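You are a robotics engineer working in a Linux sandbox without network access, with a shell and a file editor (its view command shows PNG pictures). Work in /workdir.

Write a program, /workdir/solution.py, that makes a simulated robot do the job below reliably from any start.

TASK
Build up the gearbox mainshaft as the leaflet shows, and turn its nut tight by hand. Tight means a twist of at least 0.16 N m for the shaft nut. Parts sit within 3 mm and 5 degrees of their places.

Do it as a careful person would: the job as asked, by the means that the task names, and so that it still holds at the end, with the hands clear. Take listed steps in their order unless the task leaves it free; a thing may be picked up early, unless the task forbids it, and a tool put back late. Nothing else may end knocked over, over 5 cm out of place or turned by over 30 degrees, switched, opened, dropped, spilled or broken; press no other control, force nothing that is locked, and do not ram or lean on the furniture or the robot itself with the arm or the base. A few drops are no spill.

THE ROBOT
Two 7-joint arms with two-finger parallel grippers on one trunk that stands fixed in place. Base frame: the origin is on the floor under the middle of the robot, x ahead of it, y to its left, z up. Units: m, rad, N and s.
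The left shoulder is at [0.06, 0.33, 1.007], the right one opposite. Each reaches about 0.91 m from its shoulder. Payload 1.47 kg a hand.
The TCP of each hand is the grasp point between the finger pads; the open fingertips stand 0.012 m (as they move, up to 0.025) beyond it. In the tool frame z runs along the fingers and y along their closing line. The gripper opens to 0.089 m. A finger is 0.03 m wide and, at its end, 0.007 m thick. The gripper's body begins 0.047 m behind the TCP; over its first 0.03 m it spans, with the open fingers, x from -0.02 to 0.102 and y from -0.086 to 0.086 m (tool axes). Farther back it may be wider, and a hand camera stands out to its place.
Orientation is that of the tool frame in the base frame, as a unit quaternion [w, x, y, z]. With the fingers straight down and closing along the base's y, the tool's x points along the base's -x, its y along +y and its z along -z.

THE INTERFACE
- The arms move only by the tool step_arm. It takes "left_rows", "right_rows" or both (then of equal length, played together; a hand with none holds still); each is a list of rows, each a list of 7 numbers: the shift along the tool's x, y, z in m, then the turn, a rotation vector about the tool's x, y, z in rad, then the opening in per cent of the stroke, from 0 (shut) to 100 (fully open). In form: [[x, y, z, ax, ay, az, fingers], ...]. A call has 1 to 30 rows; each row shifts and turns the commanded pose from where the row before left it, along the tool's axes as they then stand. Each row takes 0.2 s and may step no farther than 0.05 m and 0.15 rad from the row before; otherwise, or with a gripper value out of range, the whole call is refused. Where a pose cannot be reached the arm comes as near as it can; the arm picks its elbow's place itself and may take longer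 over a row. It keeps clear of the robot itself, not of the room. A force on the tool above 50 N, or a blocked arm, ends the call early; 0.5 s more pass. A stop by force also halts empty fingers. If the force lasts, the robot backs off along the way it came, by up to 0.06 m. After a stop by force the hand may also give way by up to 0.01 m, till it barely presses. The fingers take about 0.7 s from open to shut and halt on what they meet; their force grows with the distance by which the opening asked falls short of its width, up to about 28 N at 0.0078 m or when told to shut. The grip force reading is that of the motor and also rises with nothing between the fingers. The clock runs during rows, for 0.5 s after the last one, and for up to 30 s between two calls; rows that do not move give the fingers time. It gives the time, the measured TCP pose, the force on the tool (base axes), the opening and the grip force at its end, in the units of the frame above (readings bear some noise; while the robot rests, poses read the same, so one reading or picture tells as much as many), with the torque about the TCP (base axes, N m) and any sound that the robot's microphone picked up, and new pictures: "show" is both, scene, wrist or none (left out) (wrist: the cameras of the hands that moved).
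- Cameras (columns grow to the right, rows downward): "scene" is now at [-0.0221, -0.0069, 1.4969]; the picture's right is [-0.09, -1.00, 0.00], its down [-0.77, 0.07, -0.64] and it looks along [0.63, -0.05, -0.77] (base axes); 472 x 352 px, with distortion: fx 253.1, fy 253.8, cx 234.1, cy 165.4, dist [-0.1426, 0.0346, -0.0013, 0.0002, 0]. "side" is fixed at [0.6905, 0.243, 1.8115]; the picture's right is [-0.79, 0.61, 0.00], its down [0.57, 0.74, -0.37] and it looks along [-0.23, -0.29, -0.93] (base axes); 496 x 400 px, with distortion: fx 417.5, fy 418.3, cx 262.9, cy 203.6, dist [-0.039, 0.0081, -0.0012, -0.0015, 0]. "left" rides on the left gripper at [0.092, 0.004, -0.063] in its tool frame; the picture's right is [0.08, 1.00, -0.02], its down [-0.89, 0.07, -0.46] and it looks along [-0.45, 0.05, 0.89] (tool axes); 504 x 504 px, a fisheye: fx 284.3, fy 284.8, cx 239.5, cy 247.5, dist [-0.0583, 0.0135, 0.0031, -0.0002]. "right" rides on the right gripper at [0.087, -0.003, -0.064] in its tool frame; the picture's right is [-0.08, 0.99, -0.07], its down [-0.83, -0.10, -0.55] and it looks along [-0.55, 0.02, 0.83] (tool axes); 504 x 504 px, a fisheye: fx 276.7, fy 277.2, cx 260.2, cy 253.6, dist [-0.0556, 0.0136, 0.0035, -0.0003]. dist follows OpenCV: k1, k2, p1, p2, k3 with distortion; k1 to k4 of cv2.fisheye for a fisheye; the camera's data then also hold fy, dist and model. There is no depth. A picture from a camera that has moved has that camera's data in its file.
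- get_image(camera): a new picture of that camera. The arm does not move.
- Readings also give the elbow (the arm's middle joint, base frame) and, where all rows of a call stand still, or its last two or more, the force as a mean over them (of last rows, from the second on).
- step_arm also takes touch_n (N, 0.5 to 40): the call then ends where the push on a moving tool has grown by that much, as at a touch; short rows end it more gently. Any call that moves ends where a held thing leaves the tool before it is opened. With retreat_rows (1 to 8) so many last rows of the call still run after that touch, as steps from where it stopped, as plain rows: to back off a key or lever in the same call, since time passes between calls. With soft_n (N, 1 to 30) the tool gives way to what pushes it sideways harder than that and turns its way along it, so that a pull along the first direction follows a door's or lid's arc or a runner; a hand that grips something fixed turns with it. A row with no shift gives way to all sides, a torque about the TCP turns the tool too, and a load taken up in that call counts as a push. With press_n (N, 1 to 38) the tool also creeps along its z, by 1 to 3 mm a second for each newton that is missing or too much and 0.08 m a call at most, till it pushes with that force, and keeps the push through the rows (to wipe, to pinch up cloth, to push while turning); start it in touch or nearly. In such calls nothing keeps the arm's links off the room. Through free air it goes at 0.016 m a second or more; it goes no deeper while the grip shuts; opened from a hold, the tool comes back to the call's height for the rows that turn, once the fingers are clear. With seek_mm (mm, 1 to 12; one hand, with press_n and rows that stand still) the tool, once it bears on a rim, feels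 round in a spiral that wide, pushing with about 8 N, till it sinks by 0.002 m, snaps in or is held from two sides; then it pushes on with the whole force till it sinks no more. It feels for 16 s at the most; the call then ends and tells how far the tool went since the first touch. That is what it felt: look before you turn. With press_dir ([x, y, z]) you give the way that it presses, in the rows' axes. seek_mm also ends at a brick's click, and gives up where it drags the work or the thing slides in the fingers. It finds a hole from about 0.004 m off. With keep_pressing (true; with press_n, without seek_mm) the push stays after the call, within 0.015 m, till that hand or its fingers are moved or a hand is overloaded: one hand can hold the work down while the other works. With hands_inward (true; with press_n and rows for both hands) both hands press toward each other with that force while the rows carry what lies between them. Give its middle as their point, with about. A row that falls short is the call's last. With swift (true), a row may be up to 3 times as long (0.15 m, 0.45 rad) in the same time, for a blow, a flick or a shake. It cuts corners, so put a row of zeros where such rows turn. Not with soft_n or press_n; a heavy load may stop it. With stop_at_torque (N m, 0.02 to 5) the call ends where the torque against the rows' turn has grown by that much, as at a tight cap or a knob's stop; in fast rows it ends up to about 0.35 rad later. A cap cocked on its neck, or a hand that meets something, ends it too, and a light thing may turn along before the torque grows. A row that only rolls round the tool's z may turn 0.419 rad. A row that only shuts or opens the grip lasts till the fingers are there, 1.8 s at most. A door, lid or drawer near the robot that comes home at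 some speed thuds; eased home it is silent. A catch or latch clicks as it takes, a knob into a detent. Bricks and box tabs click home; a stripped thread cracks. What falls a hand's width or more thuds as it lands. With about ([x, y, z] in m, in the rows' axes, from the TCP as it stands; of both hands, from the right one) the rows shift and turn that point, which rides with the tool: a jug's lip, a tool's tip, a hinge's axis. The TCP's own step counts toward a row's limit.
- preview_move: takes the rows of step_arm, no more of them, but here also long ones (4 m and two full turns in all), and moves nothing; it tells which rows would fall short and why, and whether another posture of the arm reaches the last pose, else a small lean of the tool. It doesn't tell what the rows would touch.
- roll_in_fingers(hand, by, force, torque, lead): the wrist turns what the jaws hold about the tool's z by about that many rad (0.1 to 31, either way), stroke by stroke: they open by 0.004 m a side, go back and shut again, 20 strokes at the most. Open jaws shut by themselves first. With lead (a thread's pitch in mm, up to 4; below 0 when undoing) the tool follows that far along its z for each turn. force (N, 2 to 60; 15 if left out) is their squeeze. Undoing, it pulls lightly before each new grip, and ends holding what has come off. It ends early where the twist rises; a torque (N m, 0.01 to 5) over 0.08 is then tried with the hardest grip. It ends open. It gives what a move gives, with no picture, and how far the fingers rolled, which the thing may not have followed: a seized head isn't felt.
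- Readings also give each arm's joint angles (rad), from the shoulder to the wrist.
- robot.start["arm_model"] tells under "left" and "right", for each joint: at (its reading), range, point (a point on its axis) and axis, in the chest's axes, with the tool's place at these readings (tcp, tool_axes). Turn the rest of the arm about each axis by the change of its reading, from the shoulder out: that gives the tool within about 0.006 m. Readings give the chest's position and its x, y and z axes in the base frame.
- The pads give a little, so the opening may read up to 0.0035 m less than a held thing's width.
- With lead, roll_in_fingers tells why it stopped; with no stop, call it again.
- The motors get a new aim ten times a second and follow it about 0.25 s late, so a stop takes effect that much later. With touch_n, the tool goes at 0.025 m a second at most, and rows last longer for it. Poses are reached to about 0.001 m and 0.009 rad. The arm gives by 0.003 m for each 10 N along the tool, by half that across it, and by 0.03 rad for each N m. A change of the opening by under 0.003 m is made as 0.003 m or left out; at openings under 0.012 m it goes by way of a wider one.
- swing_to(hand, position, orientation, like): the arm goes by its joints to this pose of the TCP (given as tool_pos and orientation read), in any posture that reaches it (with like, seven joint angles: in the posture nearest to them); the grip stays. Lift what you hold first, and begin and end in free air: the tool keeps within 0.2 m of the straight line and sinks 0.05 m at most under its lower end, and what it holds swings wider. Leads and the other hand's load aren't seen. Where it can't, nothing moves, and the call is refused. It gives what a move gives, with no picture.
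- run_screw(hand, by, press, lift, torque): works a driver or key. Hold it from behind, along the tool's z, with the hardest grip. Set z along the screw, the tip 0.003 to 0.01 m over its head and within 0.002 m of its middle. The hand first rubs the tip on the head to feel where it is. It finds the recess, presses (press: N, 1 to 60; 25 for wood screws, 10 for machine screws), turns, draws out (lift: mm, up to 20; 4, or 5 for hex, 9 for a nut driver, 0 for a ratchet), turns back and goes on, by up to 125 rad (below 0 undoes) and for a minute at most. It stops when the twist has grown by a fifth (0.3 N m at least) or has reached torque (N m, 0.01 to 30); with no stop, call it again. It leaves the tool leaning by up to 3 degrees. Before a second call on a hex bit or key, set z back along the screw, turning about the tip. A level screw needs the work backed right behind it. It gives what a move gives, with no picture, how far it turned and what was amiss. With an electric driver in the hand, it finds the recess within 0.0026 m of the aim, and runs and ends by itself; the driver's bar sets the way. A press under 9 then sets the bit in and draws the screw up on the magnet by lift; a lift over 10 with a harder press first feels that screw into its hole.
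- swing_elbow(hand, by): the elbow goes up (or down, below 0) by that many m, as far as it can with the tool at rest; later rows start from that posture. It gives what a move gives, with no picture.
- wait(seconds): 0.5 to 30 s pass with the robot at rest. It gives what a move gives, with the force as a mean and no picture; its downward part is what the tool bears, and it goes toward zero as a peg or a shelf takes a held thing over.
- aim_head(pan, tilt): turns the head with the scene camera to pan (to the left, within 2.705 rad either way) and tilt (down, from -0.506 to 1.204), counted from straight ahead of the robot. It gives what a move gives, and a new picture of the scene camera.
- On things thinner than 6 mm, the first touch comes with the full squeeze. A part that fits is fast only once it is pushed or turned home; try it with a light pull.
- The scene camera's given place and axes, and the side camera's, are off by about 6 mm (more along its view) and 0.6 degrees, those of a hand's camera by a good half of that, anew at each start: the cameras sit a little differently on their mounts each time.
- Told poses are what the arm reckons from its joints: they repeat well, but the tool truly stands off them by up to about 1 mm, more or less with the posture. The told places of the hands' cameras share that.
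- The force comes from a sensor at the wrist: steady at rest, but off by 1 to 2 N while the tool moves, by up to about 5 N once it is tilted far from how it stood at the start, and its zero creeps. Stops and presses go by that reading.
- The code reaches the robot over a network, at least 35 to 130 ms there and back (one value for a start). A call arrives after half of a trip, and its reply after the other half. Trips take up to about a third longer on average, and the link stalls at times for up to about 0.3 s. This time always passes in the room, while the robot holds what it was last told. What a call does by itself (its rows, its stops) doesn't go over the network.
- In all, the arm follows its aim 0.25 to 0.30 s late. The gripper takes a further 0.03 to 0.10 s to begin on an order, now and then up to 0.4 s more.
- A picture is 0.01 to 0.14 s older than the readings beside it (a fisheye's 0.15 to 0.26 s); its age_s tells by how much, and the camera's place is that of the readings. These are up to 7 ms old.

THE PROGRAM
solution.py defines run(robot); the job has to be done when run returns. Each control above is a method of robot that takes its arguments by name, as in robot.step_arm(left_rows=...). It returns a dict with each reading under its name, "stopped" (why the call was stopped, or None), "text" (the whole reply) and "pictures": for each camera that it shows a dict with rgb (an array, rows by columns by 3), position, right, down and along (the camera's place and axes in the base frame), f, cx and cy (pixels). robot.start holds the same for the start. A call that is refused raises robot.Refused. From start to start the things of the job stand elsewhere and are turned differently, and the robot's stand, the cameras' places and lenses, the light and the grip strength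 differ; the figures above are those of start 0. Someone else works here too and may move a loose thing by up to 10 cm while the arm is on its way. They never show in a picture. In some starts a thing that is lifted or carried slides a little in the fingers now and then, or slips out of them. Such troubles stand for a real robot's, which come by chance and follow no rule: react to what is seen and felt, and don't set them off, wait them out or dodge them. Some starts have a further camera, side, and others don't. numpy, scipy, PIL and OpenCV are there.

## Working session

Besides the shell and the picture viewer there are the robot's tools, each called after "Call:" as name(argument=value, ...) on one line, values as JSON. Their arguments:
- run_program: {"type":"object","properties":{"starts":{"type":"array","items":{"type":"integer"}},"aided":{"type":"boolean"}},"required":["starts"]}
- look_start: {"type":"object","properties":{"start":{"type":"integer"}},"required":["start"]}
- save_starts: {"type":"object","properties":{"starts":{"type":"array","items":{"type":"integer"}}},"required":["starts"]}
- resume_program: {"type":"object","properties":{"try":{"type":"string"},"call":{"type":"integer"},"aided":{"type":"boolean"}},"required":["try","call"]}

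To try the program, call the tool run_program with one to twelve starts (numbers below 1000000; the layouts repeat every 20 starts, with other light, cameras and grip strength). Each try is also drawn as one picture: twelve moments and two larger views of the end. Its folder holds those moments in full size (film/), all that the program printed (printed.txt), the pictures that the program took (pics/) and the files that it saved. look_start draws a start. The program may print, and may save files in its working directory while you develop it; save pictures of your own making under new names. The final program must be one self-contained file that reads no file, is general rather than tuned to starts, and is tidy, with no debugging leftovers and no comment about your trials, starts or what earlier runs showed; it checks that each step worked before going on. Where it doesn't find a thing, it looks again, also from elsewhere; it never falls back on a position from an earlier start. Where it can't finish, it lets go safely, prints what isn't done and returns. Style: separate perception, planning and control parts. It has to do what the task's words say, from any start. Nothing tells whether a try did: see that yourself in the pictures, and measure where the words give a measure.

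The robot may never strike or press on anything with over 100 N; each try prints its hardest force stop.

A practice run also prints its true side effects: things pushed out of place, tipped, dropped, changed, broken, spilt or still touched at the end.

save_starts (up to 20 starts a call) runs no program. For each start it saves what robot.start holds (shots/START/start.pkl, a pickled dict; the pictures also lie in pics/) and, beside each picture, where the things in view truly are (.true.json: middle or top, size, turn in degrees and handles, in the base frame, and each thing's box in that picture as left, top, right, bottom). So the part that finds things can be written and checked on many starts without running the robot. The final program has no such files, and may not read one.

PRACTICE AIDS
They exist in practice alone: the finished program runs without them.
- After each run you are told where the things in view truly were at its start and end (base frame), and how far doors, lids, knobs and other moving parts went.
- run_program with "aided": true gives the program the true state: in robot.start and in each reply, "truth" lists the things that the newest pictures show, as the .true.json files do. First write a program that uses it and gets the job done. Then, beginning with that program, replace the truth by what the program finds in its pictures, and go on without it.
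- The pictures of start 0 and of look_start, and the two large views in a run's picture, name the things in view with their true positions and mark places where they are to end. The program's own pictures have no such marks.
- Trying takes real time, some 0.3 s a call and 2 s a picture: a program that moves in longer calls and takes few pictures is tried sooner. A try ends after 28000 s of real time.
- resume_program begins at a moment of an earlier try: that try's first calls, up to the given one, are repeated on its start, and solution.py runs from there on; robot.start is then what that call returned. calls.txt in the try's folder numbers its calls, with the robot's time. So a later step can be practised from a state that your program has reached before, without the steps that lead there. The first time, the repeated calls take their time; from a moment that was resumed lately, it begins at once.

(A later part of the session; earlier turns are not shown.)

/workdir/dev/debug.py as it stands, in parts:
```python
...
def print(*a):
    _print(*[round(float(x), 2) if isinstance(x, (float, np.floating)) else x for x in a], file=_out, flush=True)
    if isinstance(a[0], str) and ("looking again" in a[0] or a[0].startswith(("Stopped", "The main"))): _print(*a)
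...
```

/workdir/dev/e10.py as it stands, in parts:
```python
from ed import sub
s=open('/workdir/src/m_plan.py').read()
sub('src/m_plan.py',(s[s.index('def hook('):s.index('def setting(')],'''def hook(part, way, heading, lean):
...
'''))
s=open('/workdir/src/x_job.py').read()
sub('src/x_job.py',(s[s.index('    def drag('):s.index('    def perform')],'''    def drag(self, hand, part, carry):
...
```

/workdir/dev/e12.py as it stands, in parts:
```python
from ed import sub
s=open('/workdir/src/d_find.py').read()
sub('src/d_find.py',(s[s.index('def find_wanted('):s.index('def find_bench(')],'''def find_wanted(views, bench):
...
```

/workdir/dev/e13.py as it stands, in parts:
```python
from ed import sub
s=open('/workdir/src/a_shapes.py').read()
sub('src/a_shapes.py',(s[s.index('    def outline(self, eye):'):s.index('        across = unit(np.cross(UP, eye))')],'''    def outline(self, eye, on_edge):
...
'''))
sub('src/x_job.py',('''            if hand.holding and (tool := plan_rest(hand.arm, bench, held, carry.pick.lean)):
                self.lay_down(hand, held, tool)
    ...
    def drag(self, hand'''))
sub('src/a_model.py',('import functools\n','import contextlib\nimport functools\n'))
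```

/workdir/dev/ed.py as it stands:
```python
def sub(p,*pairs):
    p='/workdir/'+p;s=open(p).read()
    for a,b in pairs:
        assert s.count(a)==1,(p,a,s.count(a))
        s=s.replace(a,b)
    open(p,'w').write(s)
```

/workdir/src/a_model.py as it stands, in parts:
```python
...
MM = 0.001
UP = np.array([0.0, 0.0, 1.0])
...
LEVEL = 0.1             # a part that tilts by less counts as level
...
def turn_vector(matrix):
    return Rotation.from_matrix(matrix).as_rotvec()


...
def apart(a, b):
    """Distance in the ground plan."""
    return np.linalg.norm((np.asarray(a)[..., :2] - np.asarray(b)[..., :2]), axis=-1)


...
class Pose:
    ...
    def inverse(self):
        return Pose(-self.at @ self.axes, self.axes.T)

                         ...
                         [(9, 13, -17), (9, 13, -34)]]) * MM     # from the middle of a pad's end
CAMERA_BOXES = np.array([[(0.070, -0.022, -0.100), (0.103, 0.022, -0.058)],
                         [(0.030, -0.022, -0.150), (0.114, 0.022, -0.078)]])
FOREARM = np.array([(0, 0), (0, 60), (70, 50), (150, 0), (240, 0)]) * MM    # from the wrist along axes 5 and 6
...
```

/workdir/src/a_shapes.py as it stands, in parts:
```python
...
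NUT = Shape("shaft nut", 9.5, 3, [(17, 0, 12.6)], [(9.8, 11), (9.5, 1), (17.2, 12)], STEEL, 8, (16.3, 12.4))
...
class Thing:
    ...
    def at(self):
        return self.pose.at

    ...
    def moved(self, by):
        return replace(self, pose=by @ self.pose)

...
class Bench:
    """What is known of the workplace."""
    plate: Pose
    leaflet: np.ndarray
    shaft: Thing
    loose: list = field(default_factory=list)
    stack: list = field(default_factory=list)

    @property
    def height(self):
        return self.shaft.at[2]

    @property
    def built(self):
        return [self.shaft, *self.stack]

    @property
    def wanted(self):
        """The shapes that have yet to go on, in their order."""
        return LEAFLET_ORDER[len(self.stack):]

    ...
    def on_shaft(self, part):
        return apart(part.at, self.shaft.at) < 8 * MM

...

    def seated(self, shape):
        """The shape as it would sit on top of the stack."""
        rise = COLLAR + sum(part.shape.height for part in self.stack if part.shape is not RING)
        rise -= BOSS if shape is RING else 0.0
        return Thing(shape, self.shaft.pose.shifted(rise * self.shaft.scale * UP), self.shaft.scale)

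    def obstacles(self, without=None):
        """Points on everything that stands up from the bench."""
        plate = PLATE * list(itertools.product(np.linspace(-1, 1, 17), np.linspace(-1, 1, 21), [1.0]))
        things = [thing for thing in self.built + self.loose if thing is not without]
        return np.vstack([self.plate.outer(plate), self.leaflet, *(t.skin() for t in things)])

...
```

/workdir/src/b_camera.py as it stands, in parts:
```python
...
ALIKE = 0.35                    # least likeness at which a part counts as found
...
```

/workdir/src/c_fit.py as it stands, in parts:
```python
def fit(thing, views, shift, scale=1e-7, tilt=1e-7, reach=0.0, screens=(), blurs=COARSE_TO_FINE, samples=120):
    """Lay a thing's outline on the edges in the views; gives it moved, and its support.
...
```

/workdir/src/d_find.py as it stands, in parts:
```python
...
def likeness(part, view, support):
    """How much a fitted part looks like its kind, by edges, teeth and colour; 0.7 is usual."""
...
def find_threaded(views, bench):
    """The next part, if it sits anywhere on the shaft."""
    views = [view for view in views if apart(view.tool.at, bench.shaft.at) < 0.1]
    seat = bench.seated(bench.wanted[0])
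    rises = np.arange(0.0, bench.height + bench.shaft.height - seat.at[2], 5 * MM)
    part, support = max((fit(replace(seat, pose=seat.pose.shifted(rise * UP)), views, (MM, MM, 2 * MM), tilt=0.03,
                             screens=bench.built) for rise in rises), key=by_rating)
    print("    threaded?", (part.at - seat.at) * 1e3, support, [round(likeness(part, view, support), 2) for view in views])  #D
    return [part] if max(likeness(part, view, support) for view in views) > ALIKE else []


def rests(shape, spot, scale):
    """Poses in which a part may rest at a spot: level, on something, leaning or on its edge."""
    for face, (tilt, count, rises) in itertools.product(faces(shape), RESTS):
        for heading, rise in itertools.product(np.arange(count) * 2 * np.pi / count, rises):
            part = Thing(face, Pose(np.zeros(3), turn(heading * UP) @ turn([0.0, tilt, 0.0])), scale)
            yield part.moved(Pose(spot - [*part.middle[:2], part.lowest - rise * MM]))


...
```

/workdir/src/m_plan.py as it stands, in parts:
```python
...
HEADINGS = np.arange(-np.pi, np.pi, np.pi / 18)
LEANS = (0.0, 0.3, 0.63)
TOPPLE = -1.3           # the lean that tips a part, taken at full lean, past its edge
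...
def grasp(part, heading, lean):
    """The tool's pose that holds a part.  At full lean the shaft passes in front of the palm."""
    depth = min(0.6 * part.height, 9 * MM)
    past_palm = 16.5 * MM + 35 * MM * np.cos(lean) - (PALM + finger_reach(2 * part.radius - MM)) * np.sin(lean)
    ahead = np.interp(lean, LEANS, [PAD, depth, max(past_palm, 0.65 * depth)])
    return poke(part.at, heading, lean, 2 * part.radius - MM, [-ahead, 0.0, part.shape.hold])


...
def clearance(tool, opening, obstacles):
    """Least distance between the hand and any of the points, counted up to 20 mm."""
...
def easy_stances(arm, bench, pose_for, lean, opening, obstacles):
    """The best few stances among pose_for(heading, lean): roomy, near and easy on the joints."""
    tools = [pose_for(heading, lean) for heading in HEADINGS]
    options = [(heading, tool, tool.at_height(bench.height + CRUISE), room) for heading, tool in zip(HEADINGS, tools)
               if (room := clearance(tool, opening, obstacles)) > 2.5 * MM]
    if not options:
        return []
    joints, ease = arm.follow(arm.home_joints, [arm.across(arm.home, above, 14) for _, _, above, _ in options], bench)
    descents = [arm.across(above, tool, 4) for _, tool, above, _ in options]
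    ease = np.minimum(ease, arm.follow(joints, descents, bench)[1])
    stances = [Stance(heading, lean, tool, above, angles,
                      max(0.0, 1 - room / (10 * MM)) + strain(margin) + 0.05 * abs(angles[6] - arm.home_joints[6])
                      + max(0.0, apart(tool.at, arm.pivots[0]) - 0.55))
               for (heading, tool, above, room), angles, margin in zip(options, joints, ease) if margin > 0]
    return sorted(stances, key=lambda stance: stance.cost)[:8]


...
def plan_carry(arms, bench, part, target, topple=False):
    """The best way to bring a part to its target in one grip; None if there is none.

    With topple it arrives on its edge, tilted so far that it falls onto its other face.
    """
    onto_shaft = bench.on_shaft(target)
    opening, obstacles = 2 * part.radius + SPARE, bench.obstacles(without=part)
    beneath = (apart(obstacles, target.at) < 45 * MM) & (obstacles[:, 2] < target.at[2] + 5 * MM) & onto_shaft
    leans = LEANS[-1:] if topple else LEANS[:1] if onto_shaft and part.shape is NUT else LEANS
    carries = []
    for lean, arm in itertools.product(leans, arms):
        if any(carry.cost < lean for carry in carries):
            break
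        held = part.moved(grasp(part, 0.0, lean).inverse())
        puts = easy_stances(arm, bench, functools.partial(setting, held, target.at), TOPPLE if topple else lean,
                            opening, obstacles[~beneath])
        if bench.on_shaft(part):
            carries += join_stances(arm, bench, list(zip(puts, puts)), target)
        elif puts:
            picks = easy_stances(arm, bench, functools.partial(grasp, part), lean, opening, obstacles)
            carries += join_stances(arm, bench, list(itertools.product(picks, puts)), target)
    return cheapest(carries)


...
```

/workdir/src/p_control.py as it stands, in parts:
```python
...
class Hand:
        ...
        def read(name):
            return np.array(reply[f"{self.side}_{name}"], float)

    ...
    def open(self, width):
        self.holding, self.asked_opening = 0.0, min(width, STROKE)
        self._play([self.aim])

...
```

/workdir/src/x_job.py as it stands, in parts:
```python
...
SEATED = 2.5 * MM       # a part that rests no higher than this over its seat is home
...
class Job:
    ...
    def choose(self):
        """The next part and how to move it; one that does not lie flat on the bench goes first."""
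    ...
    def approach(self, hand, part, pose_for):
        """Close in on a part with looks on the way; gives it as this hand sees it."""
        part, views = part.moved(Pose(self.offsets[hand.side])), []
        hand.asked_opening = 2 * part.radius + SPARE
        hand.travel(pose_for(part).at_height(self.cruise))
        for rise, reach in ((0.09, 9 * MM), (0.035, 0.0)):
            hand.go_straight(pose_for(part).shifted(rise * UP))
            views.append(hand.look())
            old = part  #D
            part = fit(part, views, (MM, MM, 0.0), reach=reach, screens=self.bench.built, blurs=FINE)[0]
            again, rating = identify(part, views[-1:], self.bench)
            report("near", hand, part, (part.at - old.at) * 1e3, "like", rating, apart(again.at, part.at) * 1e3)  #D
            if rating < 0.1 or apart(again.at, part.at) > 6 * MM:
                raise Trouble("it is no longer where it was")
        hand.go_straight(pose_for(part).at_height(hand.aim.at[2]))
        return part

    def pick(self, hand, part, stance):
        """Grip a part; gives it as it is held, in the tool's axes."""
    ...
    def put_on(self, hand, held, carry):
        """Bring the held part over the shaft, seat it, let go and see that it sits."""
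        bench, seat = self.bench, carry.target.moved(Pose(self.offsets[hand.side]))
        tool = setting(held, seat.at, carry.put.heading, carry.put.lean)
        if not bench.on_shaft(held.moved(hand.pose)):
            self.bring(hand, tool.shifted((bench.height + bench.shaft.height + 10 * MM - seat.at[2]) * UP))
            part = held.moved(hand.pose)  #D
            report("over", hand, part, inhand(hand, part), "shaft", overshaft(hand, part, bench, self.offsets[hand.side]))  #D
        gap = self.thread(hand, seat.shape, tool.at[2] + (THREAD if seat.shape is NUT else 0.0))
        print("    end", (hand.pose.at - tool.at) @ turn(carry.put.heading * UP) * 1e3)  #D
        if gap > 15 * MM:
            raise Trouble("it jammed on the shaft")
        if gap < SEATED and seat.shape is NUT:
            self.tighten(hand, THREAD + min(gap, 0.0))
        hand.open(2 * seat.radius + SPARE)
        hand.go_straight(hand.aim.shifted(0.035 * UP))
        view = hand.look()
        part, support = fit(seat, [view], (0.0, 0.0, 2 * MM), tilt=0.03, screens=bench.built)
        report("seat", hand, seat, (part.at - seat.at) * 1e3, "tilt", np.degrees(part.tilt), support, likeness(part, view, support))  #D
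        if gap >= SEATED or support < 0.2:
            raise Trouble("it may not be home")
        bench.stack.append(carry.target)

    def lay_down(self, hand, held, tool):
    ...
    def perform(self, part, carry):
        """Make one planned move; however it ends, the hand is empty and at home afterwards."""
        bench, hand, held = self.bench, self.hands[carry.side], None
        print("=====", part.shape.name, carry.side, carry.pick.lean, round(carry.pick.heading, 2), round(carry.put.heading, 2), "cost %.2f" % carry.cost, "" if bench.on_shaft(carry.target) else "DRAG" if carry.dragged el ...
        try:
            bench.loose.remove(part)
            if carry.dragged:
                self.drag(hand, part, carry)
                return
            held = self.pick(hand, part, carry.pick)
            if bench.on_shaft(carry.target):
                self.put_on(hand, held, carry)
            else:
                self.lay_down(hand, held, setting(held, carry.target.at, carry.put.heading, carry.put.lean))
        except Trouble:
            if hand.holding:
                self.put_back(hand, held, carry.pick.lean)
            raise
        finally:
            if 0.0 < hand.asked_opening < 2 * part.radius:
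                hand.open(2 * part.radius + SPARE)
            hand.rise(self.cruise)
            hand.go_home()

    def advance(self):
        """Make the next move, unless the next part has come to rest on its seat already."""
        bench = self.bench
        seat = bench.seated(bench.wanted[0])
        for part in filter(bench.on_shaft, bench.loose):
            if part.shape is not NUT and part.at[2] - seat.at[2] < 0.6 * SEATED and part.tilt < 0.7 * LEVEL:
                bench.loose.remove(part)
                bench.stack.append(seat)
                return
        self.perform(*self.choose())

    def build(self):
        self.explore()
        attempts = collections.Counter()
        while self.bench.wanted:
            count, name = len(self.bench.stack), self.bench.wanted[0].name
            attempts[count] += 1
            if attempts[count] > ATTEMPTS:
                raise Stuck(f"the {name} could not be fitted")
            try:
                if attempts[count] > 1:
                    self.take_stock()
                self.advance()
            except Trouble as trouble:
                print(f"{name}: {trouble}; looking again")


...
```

View /workdir/dev/o.png

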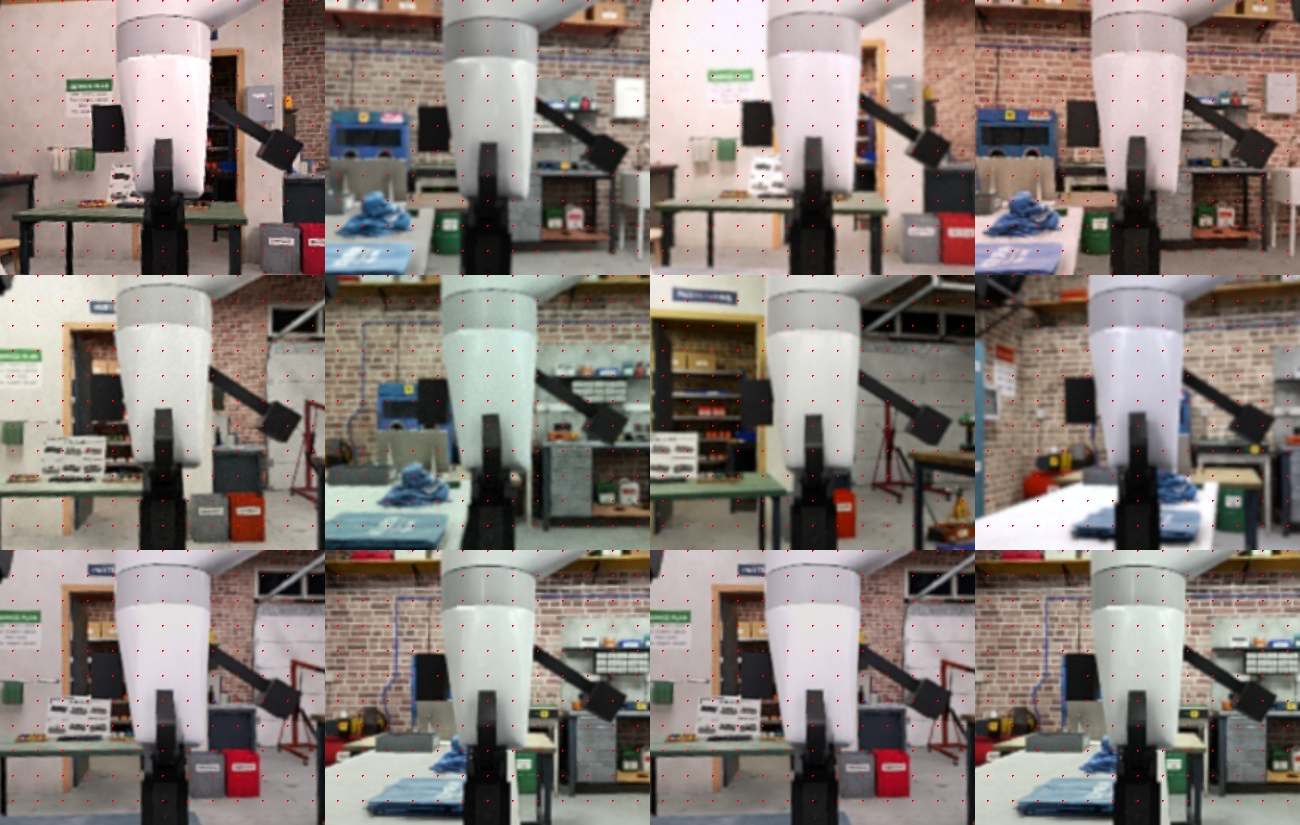

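```bash
cd /workdir/dev; cat > t53.py <<'E'
import glob,re,sys
for n in ('large bearing','large gear'):
    o=[]
    for f in sorted(sum([glob.glob('../runs/%s/out.txt'%a) for a in sys.argv[1:]],[])):
        for b in open(f).read().split('===== ')[1:]:
            if b.startswith(n) and 'end [' in b:
                o.append(' '.join(k[0].replace('g','')+'%.0f'%float(v) for k,v in re.findall(r'(gap|seek|wiggle) (\S+)',b)))
    print(n,' | '.join(o))
E
python t53.py '019*' '02[345]*'; cat t33.py
```

```text
large bearing 75 72 41 34 5 4 s-0 | 84 72 7 6 s-0 | 52 37 20 16 4 0 | 8 8 s7 7 s6 | 10 10 s8 8 s-0 | 93 93 s13 8 7 s0 | 92 91 s10 2 2 s1 | 92 8 8 s-0 | -0 | 92 88 86 86 s5 3 3 s-1 | 77 70 55 42 10 10 s0 | 79 70 58 51 48 36 -0 | 90 -0 | 120 105 92 90 89 s6 2 2 s2 w1 | 0 w-1 | 74 57 16 -0 w-0 | 79 66 59 -0 w-1 | 91 91 s8 0 w-1 | 78 73 59 33 31 26 -0 w-1 | 67 52 -2 w-3 | 92 79 71 0 w-1 | 79 70 50 18 -0 w-2 | 93 91 82 80 -0 w-1 | 68 30 -0 w-1 | 91 90 s11 6 1 w-0 | 46 22 7 6 s5 w4 4 s3 w3 | 18 13 -0 w-1 | 29 -0 w-1 | 75 67 6 6 s5 w4 4 s4 w4 | 93 92 s18 9 1 w0 | 86 75 62 41 35 29 19 6 0 w-0 | -0 w-1 | 71 20 -0 w-1
large gear -0 | 77 77 s-0 | 0 | 31 -0 | 67 50 40 23 10 -0 | 64 63 s-0 | 37 35 31 22 16 -0 | 77 70 69 s63 63 s62 0 | 1 | 71 2 2 s2 | 77 77 s-0 | 68 65 48 27 -0 w-1 | 0 w-1 | 78 78 s-0 w-1 | 75 75 s-1 w-2 | 79 79 s-0 w-1 | 56 2 0 w-1 | 79 68 66 66 s1 w0 | 75 68 68 s51 -0 w-1 | 76 76 s-0 w-2 | 1 w0 | 70 69 56 50 16 8 5 -0 w-1 | 54 45 41 11 11 -0 w-1 | 4 4 s3 w2 | 76 76 s63 63 s-0 w-1 | 69 62 57 29 -0 w-1 | 65 57 56 s-1 w-1 | 27 20 10 -0 w-1
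from S import *
for name in SURVEYS:
    L,VV,vs,b=surveyed(name);arms=[Arm(L[0][2],s) for s in SIDES];o=[];t=time.time()
    for shape in LEAFLET_ORDER:
        p=[p for p in b.loose if p.shape is shape][0]
        f=lambda c:'NONE' if not c else c.side[0]+('D' if c.dragged else 'T%.1f>%.1f'%(c.pick.heading,c.put.heading) if c.put.lean==TOPPLE else '' if b.on_shaft(c.target) else 'R')
        x=f(plan_step(arms,b,p));b.loose.remove(p)
        if not plan_drag(arms,b,p): x+='(nodrag)'
        for u in UPTURNED:
            if u.upright is shape: x+='/'+f(plan_step(arms,b,replace(p,shape=u)))
        b.stack.append(b.seated(shape));o.append(x)
    print(name[9:],round(time.time()-t),*o)
```

```bash
cd /workdir/dev; cat > e14.py <<'E'
from ed import sub
sub('src/a_model.py',('''CAMERA_BOXES = np.array([[(0.070, -0.022, -0.100), (0.103, 0.022, -0.058)],
                         [(0.030, -0.022, -0.150), (0.114, 0.022, -0.078)]])''','''FITTINGS = np.array([[(70, -22, -100), (103, 22, -59)],         # the hand's camera,
                     [(30, -22, -150), (114, 22, -78)],         # its bracket,
                     [(-58, -19, -120), (-30, 19, -78)]]) * MM  # and the box on the other side'''))
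sub('src/m_plan.py',('CAMERA_BOXES','FITTINGS'),('LEANS = (0.0, 0.3, 0.63)','LEANS = (0.0, 0.3, 0.67)'),
('''    beneath = (apart(obstacles, target.at) < 45 * MM) & (obstacles[:, 2] < target.at[2] + 5 * MM) & onto_shaft
''','''    on_axis = (apart(obstacles, target.at) < 45 * MM) & onto_shaft
'''),
('''        held = part.moved(grasp(part, 0.0, lean).inverse())
''','''        held = part.moved(grasp(part, 0.0, lean).inverse())
        harmless = on_axis & ((obstacles[:, 2] < target.at[2] + 5 * MM) | (lean == LEANS[-1]))
'''),('obstacles[~beneath]','obstacles[~harmless]'),
('''               if (room := clearance(tool, opening, obstacles)) > 2.5 * MM]''','''               if (room := clearance(tool, opening, obstacles)) > 2.5 * MM and not bench.has_failed(tool)]'''))
sub('src/a_shapes.py',('''    stack: list = field(default_factory=list)
''','''    stack: list = field(default_factory=list)
    failed: list = field(default_factory=list)      # poses of a hand that did not get the next part
'''),
('''    def seated(self, shape):''','''    def has_failed(self, tool):
        return any(np.linalg.norm(tool.at - other.at) < 15 * MM
                   and np.linalg.norm(turn_vector(tool.axes.T @ other.axes)) < 0.25 for other in self.failed)

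    def note_seated(self):
        """Enter that the next part sits on its seat."""
        self.stack.append(self.seated(self.wanted[0]))
        self.loose = [part for part in self.loose if not self.on_shaft(part)]
        self.failed.clear()

    def seated(self, shape):'''))
s=open('/workdir/src/x_job.py').read()
sub('src/x_job.py',('        bench.stack.append(carry.target)\n','        bench.note_seated()\n'),
(s[s.index('        for part in filter(bench.on_shaft, bench.loose):'):s.index('    def build(')],'''        if any(bench.on_shaft(part) and part.at[2] - seat.at[2] < 0.6 * SEATED and part.tilt < 0.7 * LEVEL
               for part in bench.loose if part.shape is not NUT):
            bench.note_seated()
        else:
            self.perform(*self.choose())

'''),
('''        finally:
''','''        finally:
            if held is None:
                bench.failed.append(carry.pick.tool)
'''),('(0.035, 0.0))','(0.042, 0.0))'))
s=open('/workdir/src/d_find.py').read()
sub('src/d_find.py',(s[s.index('    part, support = max((fit(replace(seat'):s.index('def rests(')],'''    fits = [fit(seat.moved(Pose(rise * UP)), views, (MM, MM, 2 * MM), tilt=0.03, screens=bench.built) for rise in rises]
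    rated = [(part, np.median([likeness(part, view, support) for view in views])) for part, support in fits
             if support > ALIKE / 2 and part.at[2] > seat.at[2] - 3.5 * MM]
    for part, rating in sorted(rated, key=by_rating)[-1:]: print("    threaded?", (part.at - seat.at) * 1e3, rating)  #D
    return [part for part, rating in sorted(rated, key=by_rating) if rating > ALIKE][-1:]


'''))
E
python e14.py; python t33.py; grep -l find_threaded t*.py
```

```text
2 4 l l/lT0.9>0.7 l l l l/lT2.3>0.7 r l l r
0 4 l r/lT-0.7>1.6 r r r r/rT-1.7>-1.6 r r r lR
4 5 l l/rT-0.5>-1.0 l l l l/lR l l l l
6 5 l r/rT-0.2>-0.7 r lR l l/rT-0.3>-1.6 r l l l
15 4 l l/lT-1.6>0.9 r r r l/lT0.3>1.4 r r r lR
16 4 r r/lT-0.3>1.6 r r r r/lT-0.0>0.7 l r r r
18 4 l r/rT1.6>-0.5 l l l l/lT1.2>0.9 l l r r
101 4 l l/lT2.1>1.2 rR l l r/rT-0.3>-1.6 l l r l
103 4 l l/rT-0.5>-1.2 l lR r r/rT-0.3>-1.4 r l l l
105 4 l r/lT0.7>0.7 r l r r/lT0.7>1.2 l l r r
107 5 r l/lR l r l l/lR r r l l
108 4 l l/lT0.5>0.9 r l r l/rT-0.7>-1.0 l r r r
109 4 l l/lT1.9>0.7 r r l r/lT-0.7>0.5 r r r l
110 4 l r/lT-1.7>0.3 r r l r/lT-1.9>0.7 r r l r
111 5 l r/rT-2.6>-0.9 r r l l/lT2.1>0.7 l r r r
112 4 l r/lT-1.9>0.3 r r l r/lT1.4>0.5 r l r r
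113 4 l l/lT-2.6>1.4 r r l l/lT0.9>0.9 r r r l
114 4 r r/rT-1.6>-0.7 lR l l l/lT0.2>1.2 r l r r
117 4 r r/lT-0.7>1.7 r r rR l/lT0.2>1.4 r r l r
```

```bash
cd /workdir && cat build.sh && ./build.sh dev/debug.py && wc -l solution.py src/*.py && ls
```

```text
#!/bin/bash
# usage: build.sh [extra files]  (with extras: a practice build that keeps the #D lines)
cd /workdir
if [ $# -gt 0 ]; then cat src/[a-y]*.py "$@" > solution.py; else cat src/[a-y]*.py | grep -v '#D$' > solution.py; fi
python -c "import ast;ast.parse(open('solution.py').read())"
  1507 solution.py
   114 src/a_model.py
   241 src/a_shapes.py
   170 src/b_camera.py
    65 src/c_fit.py
   157 src/d_find.py
    30 src/e_cal.py
   261 src/m_plan.py
   155 src/p_control.py
   274 src/x_job.py
  2974 total
build.sh
dev
m.png
pics
runs
shots
solution.py
src
start0
```

```bash
cd /workdir && cat src/x_job.py
```

```text
# ======================================================================================
# The job
# ======================================================================================

TIGHT = 0.26            # N m, with a margin over the 0.16 that count as tight
SEATED = 2.5 * MM       # a part that rests no higher than this over its seat is home
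ATTEMPTS = 10           # moves that one part may take
OVER_BENCH = ((0.05, 0.40, 0.5, 0.0), (-0.08, 0.36, 0.5, 0.0), (-0.06, 0.20, 0.5, 0.0))
OVER_SHAFT = ((0.0, 0.0, 0.5, 0.45), (0.0, 0.0, 1.2, 0.2), (0.0, 0.0, 1.9, 0.0))
ELSEWHERE = ((-0.05, 0.50, 1.2, 0.0), (0.10, 0.36, 1.9, 0.0), (-0.14, 0.25, 1.5, 0.0), (-0.14, 0.05, 1.2, 0.0))


class Job:
    def __init__(self, robot):
        self.robot = robot
        self.hands = {side: Hand(robot, side) for side in SIDES}
        self.bench = None
        self.offsets = {}

    @property
    def cruise(self):
        return self.bench.height + CRUISE

    def tour(self, plate, stations):
        """Each hand's pictures from the stations: (x, y) from the stand, twist and lean."""
        views = {side: [] for side in SIDES}
        for side, hand in self.hands.items():
            for x, y, twist, lean in stations:
                spot = plate.outer([x, y * SIDES[side], CRUISE])
                hand.head_for(vantage(hand.arm, hand.joints, hand.aim, spot, twist, lean))
                views[side].append(hand.look())
            hand.go_home()
        return views

    def measure(self, plate):
        """Survey the bench round the plate, true up the cameras by it, and map it."""
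        seen = self.tour(plate.at_height(BENCH_HEIGHT), OVER_BENCH + OVER_SHAFT)
        views = sum(seen.values(), [])
        rough = find_bench(views, plate.at)
        if rough:
            for side, hand in self.hands.items():
                hand.lens = turn_lens(hand.lens, seen[side], rough)
                for view in seen[side]:
                    view.correct(hand.lens)
            self.bench = find_bench(views, plate.at) or rough
            self.offsets = {side: shaft_offset(seen[side][-len(OVER_SHAFT):], self.bench) for side in SIDES}
            print("shaft", self.bench.shaft.at * 1e3, self.bench.shaft.scale, {s: o * 1e3 for s, o in self.offsets.items()}, len(self.bench.loose))  #D
        return views

    def explore(self):
        """Find the stand and the parts."""
        views = [View(self.robot.start["pictures"]["scene"]), *(hand.view() for hand in self.hands.values())]
        for hand in self.hands.values():
            hand.go_home()
        for pan in (0.0, 0.4, -0.4, 0.0):
            near = spot_stand(views)
            plate = None if near is None else find_plate(views, near)
            if plate:
                views = self.measure(plate)
            if self.bench:
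                break
            views.append(View(self.robot.aim_head(pan=pan, tilt=0.9)["pictures"]["scene"]))
        else:
            raise Stuck("the stand was not found")
        if len(self.bench.loose) < len(LEAFLET_ORDER):
            self.take_stock()

    def take_stock(self):
        """Find the wanted parts anew, from more places if one is missing."""
        bench, views = self.bench, []
        for stations in (OVER_BENCH + OVER_SHAFT, ELSEWHERE):
            views += sum(self.tour(bench.plate, stations).values(), [])
            bench.loose = find_wanted(views, bench)
            if bench.lacks_next:
                bench.loose += find_threaded(views, bench)
            print("stock", len(bench.loose), "of", len(bench.wanted))  #D
            if len(bench.loose) == len(bench.wanted):
                break
        if bench.lacks_next:
            bench.loose += find_fallen(views, bench)

    def choose(self):
        """The next part and how to move it; one that does not lie flat on the bench goes first."""
        bench, arms = self.bench, [hand.arm for hand in self.hands.values()]
        parts = list(filter(bench.is_next, bench.loose))
        plans = [(part, plan_step(arms, bench, part)) for part in list(filter(bench.raised, parts)) or parts]
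        plans = [(part, carry) for part, carry in plans if carry]
        if not plans:
            raise Trouble("it is out of reach" if parts else "it was not found")
        return min(plans, key=lambda plan: plan[1].cost)

    def approach(self, hand, part, pose_for):
        """Close in on a part with looks on the way; gives it as this hand sees it."""
        part, views = part.moved(Pose(self.offsets[hand.side])), []
        hand.asked_opening = 2 * part.radius + SPARE
        hand.travel(pose_for(part).at_height(self.cruise))
        for rise, reach in ((0.09, 9 * MM), (0.042, 0.0)):
            hand.go_straight(pose_for(part).shifted(rise * UP))
            views.append(hand.look())
            old = part  #D
            part = fit(part, views, (MM, MM, 0.0), reach=reach, screens=self.bench.built, blurs=FINE)[0]
            again, rating = identify(part, views[-1:], self.bench)
            report("near", hand, part, (part.at - old.at) * 1e3, "like", rating, apart(again.at, part.at) * 1e3)  #D
            if rating < 0.1 or apart(again.at, part.at) > 6 * MM:
                raise Trouble("it is no longer where it was")
        hand.go_straight(pose_for(part).at_height(hand.aim.at[2]))
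        return part

    def pick(self, hand, part, stance):
        """Grip a part; gives it as it is held, in the tool's axes."""
        pose_for = functools.partial(grasp, heading=stance.heading, lean=stance.lean)
        part = self.approach(hand, part, pose_for)
        hand.feel_down(pose_for(part).at[2], stride=5 * MM)
        if hand.pose.at[2] > pose_for(part).at[2] + 3 * MM:
            raise Trouble("the fingers met something")
        hand.grip(2 * part.radius)
        report("shut", hand, part, "w", (hand.opening - 2 * part.radius) * 1e3, inhand(hand, part))  #D
        held = part.moved(hand.pose.inverse())
        return held.moved(Pose(held.at * [0, -1, 0]))

    def bring(self, hand, goal):
        """Lift what is held clear of everything, and come down onto the goal."""
        hand.go_straight(hand.aim.at_height(self.cruise))
        hand.travel(goal.at_height(self.cruise))
        hand.go_straight(goal, 0.015)

    def thread(self, hand, shape, height):
        """Lower the held part along the shaft; gives how far over that TCP height it came to rest."""
        hanging, stalls = hand.force, 0
        for _ in range(16):
            before = hand.pose.at[2]
            if not hand.feel_down(height - 7 * MM):
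                raise Trouble("it met no seat")
            gap, push = hand.pose.at[2] - height, hand.force - hanging
            print("      gap %.1f" % (gap * 1e3), "F", push)  #D
            if gap > 1.5 * MM and before - hand.pose.at[2] > MM:
                hand.go_straight(hand.aim.shifted(push * [1, 1, 0] * 0.17 * MM))
                continue
            if gap > 1.5 * MM or shape is RING:
                hand.seek()
                print("      seek %.1f" % ((hand.pose.at[2] - height) * 1e3), "F", hand.force - hanging)  #D
            stalled = before - hand.pose.at[2] < 2 * MM
            if shape is not NUT and (stalled or hand.pose.at[2] - height < 2 * SEATED):
                hand.wiggle(self.bench.shaft.at)
                print("      wiggle %.1f" % ((hand.pose.at[2] - height) * 1e3), "F", hand.force - hanging)  #D
            stalls += stalled
            if hand.pose.at[2] - height < SEATED or stalls == 2:
                break
        return hand.pose.at[2] - height

    def tighten(self, hand, travel):
        """Run the nut that far down its thread, till the full twist turns it no more."""
        for _ in range(6):
            rolled, resisted = hand.screw(31.0, TIGHT)
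            travel -= PITCH * rolled / (2 * np.pi)
            if resisted and rolled < 0.3:
                print("      nut travel left %.1f" % (travel * 1e3))  #D
                if travel < 3.5 * MM:
                    return
                hand.screw(-31.0, 2 * TIGHT)
                raise Trouble("it stuck on its thread")
        raise Trouble("it did not get tight")

    def put_on(self, hand, held, carry):
        """Bring the held part over the shaft, seat it, let go and see that it sits."""
        bench, seat = self.bench, carry.target.moved(Pose(self.offsets[hand.side]))
        tool = setting(held, seat.at, carry.put.heading, carry.put.lean)
        if not bench.on_shaft(held.moved(hand.pose)):
            self.bring(hand, tool.shifted((bench.height + bench.shaft.height + 10 * MM - seat.at[2]) * UP))
            part = held.moved(hand.pose)  #D
            report("over", hand, part, inhand(hand, part), "shaft", overshaft(hand, part, bench, self.offsets[hand.side]))  #D
        gap = self.thread(hand, seat.shape, tool.at[2] + (THREAD if seat.shape is NUT else 0.0))
        print("    end", (hand.pose.at - tool.at) @ turn(carry.put.heading * UP) * 1e3)  #D
        if gap > 15 * MM:
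            raise Trouble("it jammed on the shaft")
        if gap < SEATED and seat.shape is NUT:
            self.tighten(hand, THREAD + min(gap, 0.0))
        hand.open(2 * seat.radius + SPARE)
        hand.go_straight(hand.aim.shifted(0.035 * UP))
        view = hand.look()
        part, support = fit(seat, [view], (0.0, 0.0, 2 * MM), tilt=0.03, screens=bench.built)
        report("seat", hand, seat, (part.at - seat.at) * 1e3, "tilt", np.degrees(part.tilt), support, likeness(part, view, support))  #D
        if gap >= SEATED or support < 0.2:
            raise Trouble("it may not be home")
        bench.note_seated()

    def lay_down(self, hand, held, tool):
        """Set the held part on the bench with the tool at that pose."""
        self.bring(hand, tool.shifted(0.025 * UP))
        hand.feel_down(tool.at[2] - 3 * MM)
        hand.open(2 * held.radius + SPARE)

    def put_back(self, hand, held, lean):
        """Lower the held part onto a free place or, failing that, onto what is below it."""
        if tool := plan_rest(hand.arm, self.bench, held, lean):
            with contextlib.suppress(Trouble, Stuck):
                hand.rise(self.cruise)
                self.bring(hand, tool.shifted(0.025 * UP))
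        if hand.holding:
            hand.feel_down(self.bench.height)

    def drag(self, hand, part, carry):
        """Shove a part to its target with the tips of the shut fingers."""
        start, end = carry.pick.tool, carry.put.tool
        hand.asked_opening = 0.0
        self.bring(hand, start.shifted(0.025 * UP))
        if part.on_edge:
            if hand.feel_down(start.at[2]):
                raise Trouble("the fingers met something")
            hand.feel_toward(end, force=8.0)
        elif hand.feel_down(start.at[2] - 30 * MM, force=3.0):
            report("hook", hand, part, (hand.pose.at - carry.pick.tool.at) * 1e3)  #D
            hand.sweep(end.at_height(hand.aim.at[2]))

    def perform(self, part, carry):
        """Make one planned move; however it ends, the hand is empty and at home afterwards."""
        bench, hand, held = self.bench, self.hands[carry.side], None
        print("=====", part.shape.name, carry.side, carry.pick.lean, round(carry.pick.heading, 2), round(carry.put.heading, 2), "cost %.2f" % carry.cost, "" if bench.on_shaft(carry.target) else "DRAG" if carry.dragged else "TOPPLE" if carry.put.lean == TOPPLE else "RELAY", "call", len(SPY.log))  #D
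        try:
            bench.loose.remove(part)
            if carry.dragged:
                self.drag(hand, part, carry)
                return
            held = self.pick(hand, part, carry.pick)
            if bench.on_shaft(carry.target):
                self.put_on(hand, held, carry)
            else:
                self.lay_down(hand, held, setting(held, carry.target.at, carry.put.heading, carry.put.lean))
        except Trouble:
            if hand.holding:
                self.put_back(hand, held, carry.pick.lean)
            raise
        finally:
            if held is None:
                bench.failed.append(carry.pick.tool)
            if 0.0 < hand.asked_opening < 2 * part.radius:
                hand.open(2 * part.radius + SPARE)
            hand.rise(self.cruise)
            hand.go_home()

    def advance(self):
        """Make the next move, unless the next part has come to rest on its seat already."""
        bench = self.bench
        seat = bench.seated(bench.wanted[0])
        if any(bench.on_shaft(part) and part.at[2] - seat.at[2] < 0.6 * SEATED and part.tilt < 0.7 * LEVEL
               for part in bench.loose if part.shape is not NUT):
            bench.note_seated()
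        else:
            self.perform(*self.choose())

    def build(self):
        self.explore()
        attempts = collections.Counter()
        while self.bench.wanted:
            count, name = len(self.bench.stack), self.bench.wanted[0].name
            attempts[count] += 1
            if attempts[count] > ATTEMPTS:
                raise Stuck(f"the {name} could not be fitted")
            try:
                if attempts[count] > 1:
                    self.take_stock()
                self.advance()
            except Trouble as trouble:
                print(f"{name}: {trouble}; looking again")


def run(robot):
    job = Job(robot)
    try:
        job.build()
        print("The mainshaft is built up and its nut is tight.")
    except Stuck as trouble:
        wanted = job.bench.wanted if job.bench else LEAFLET_ORDER
        print(f"Stopped: {trouble}. Not done: {', '.join(shape.name for shape in wanted)}.")
```

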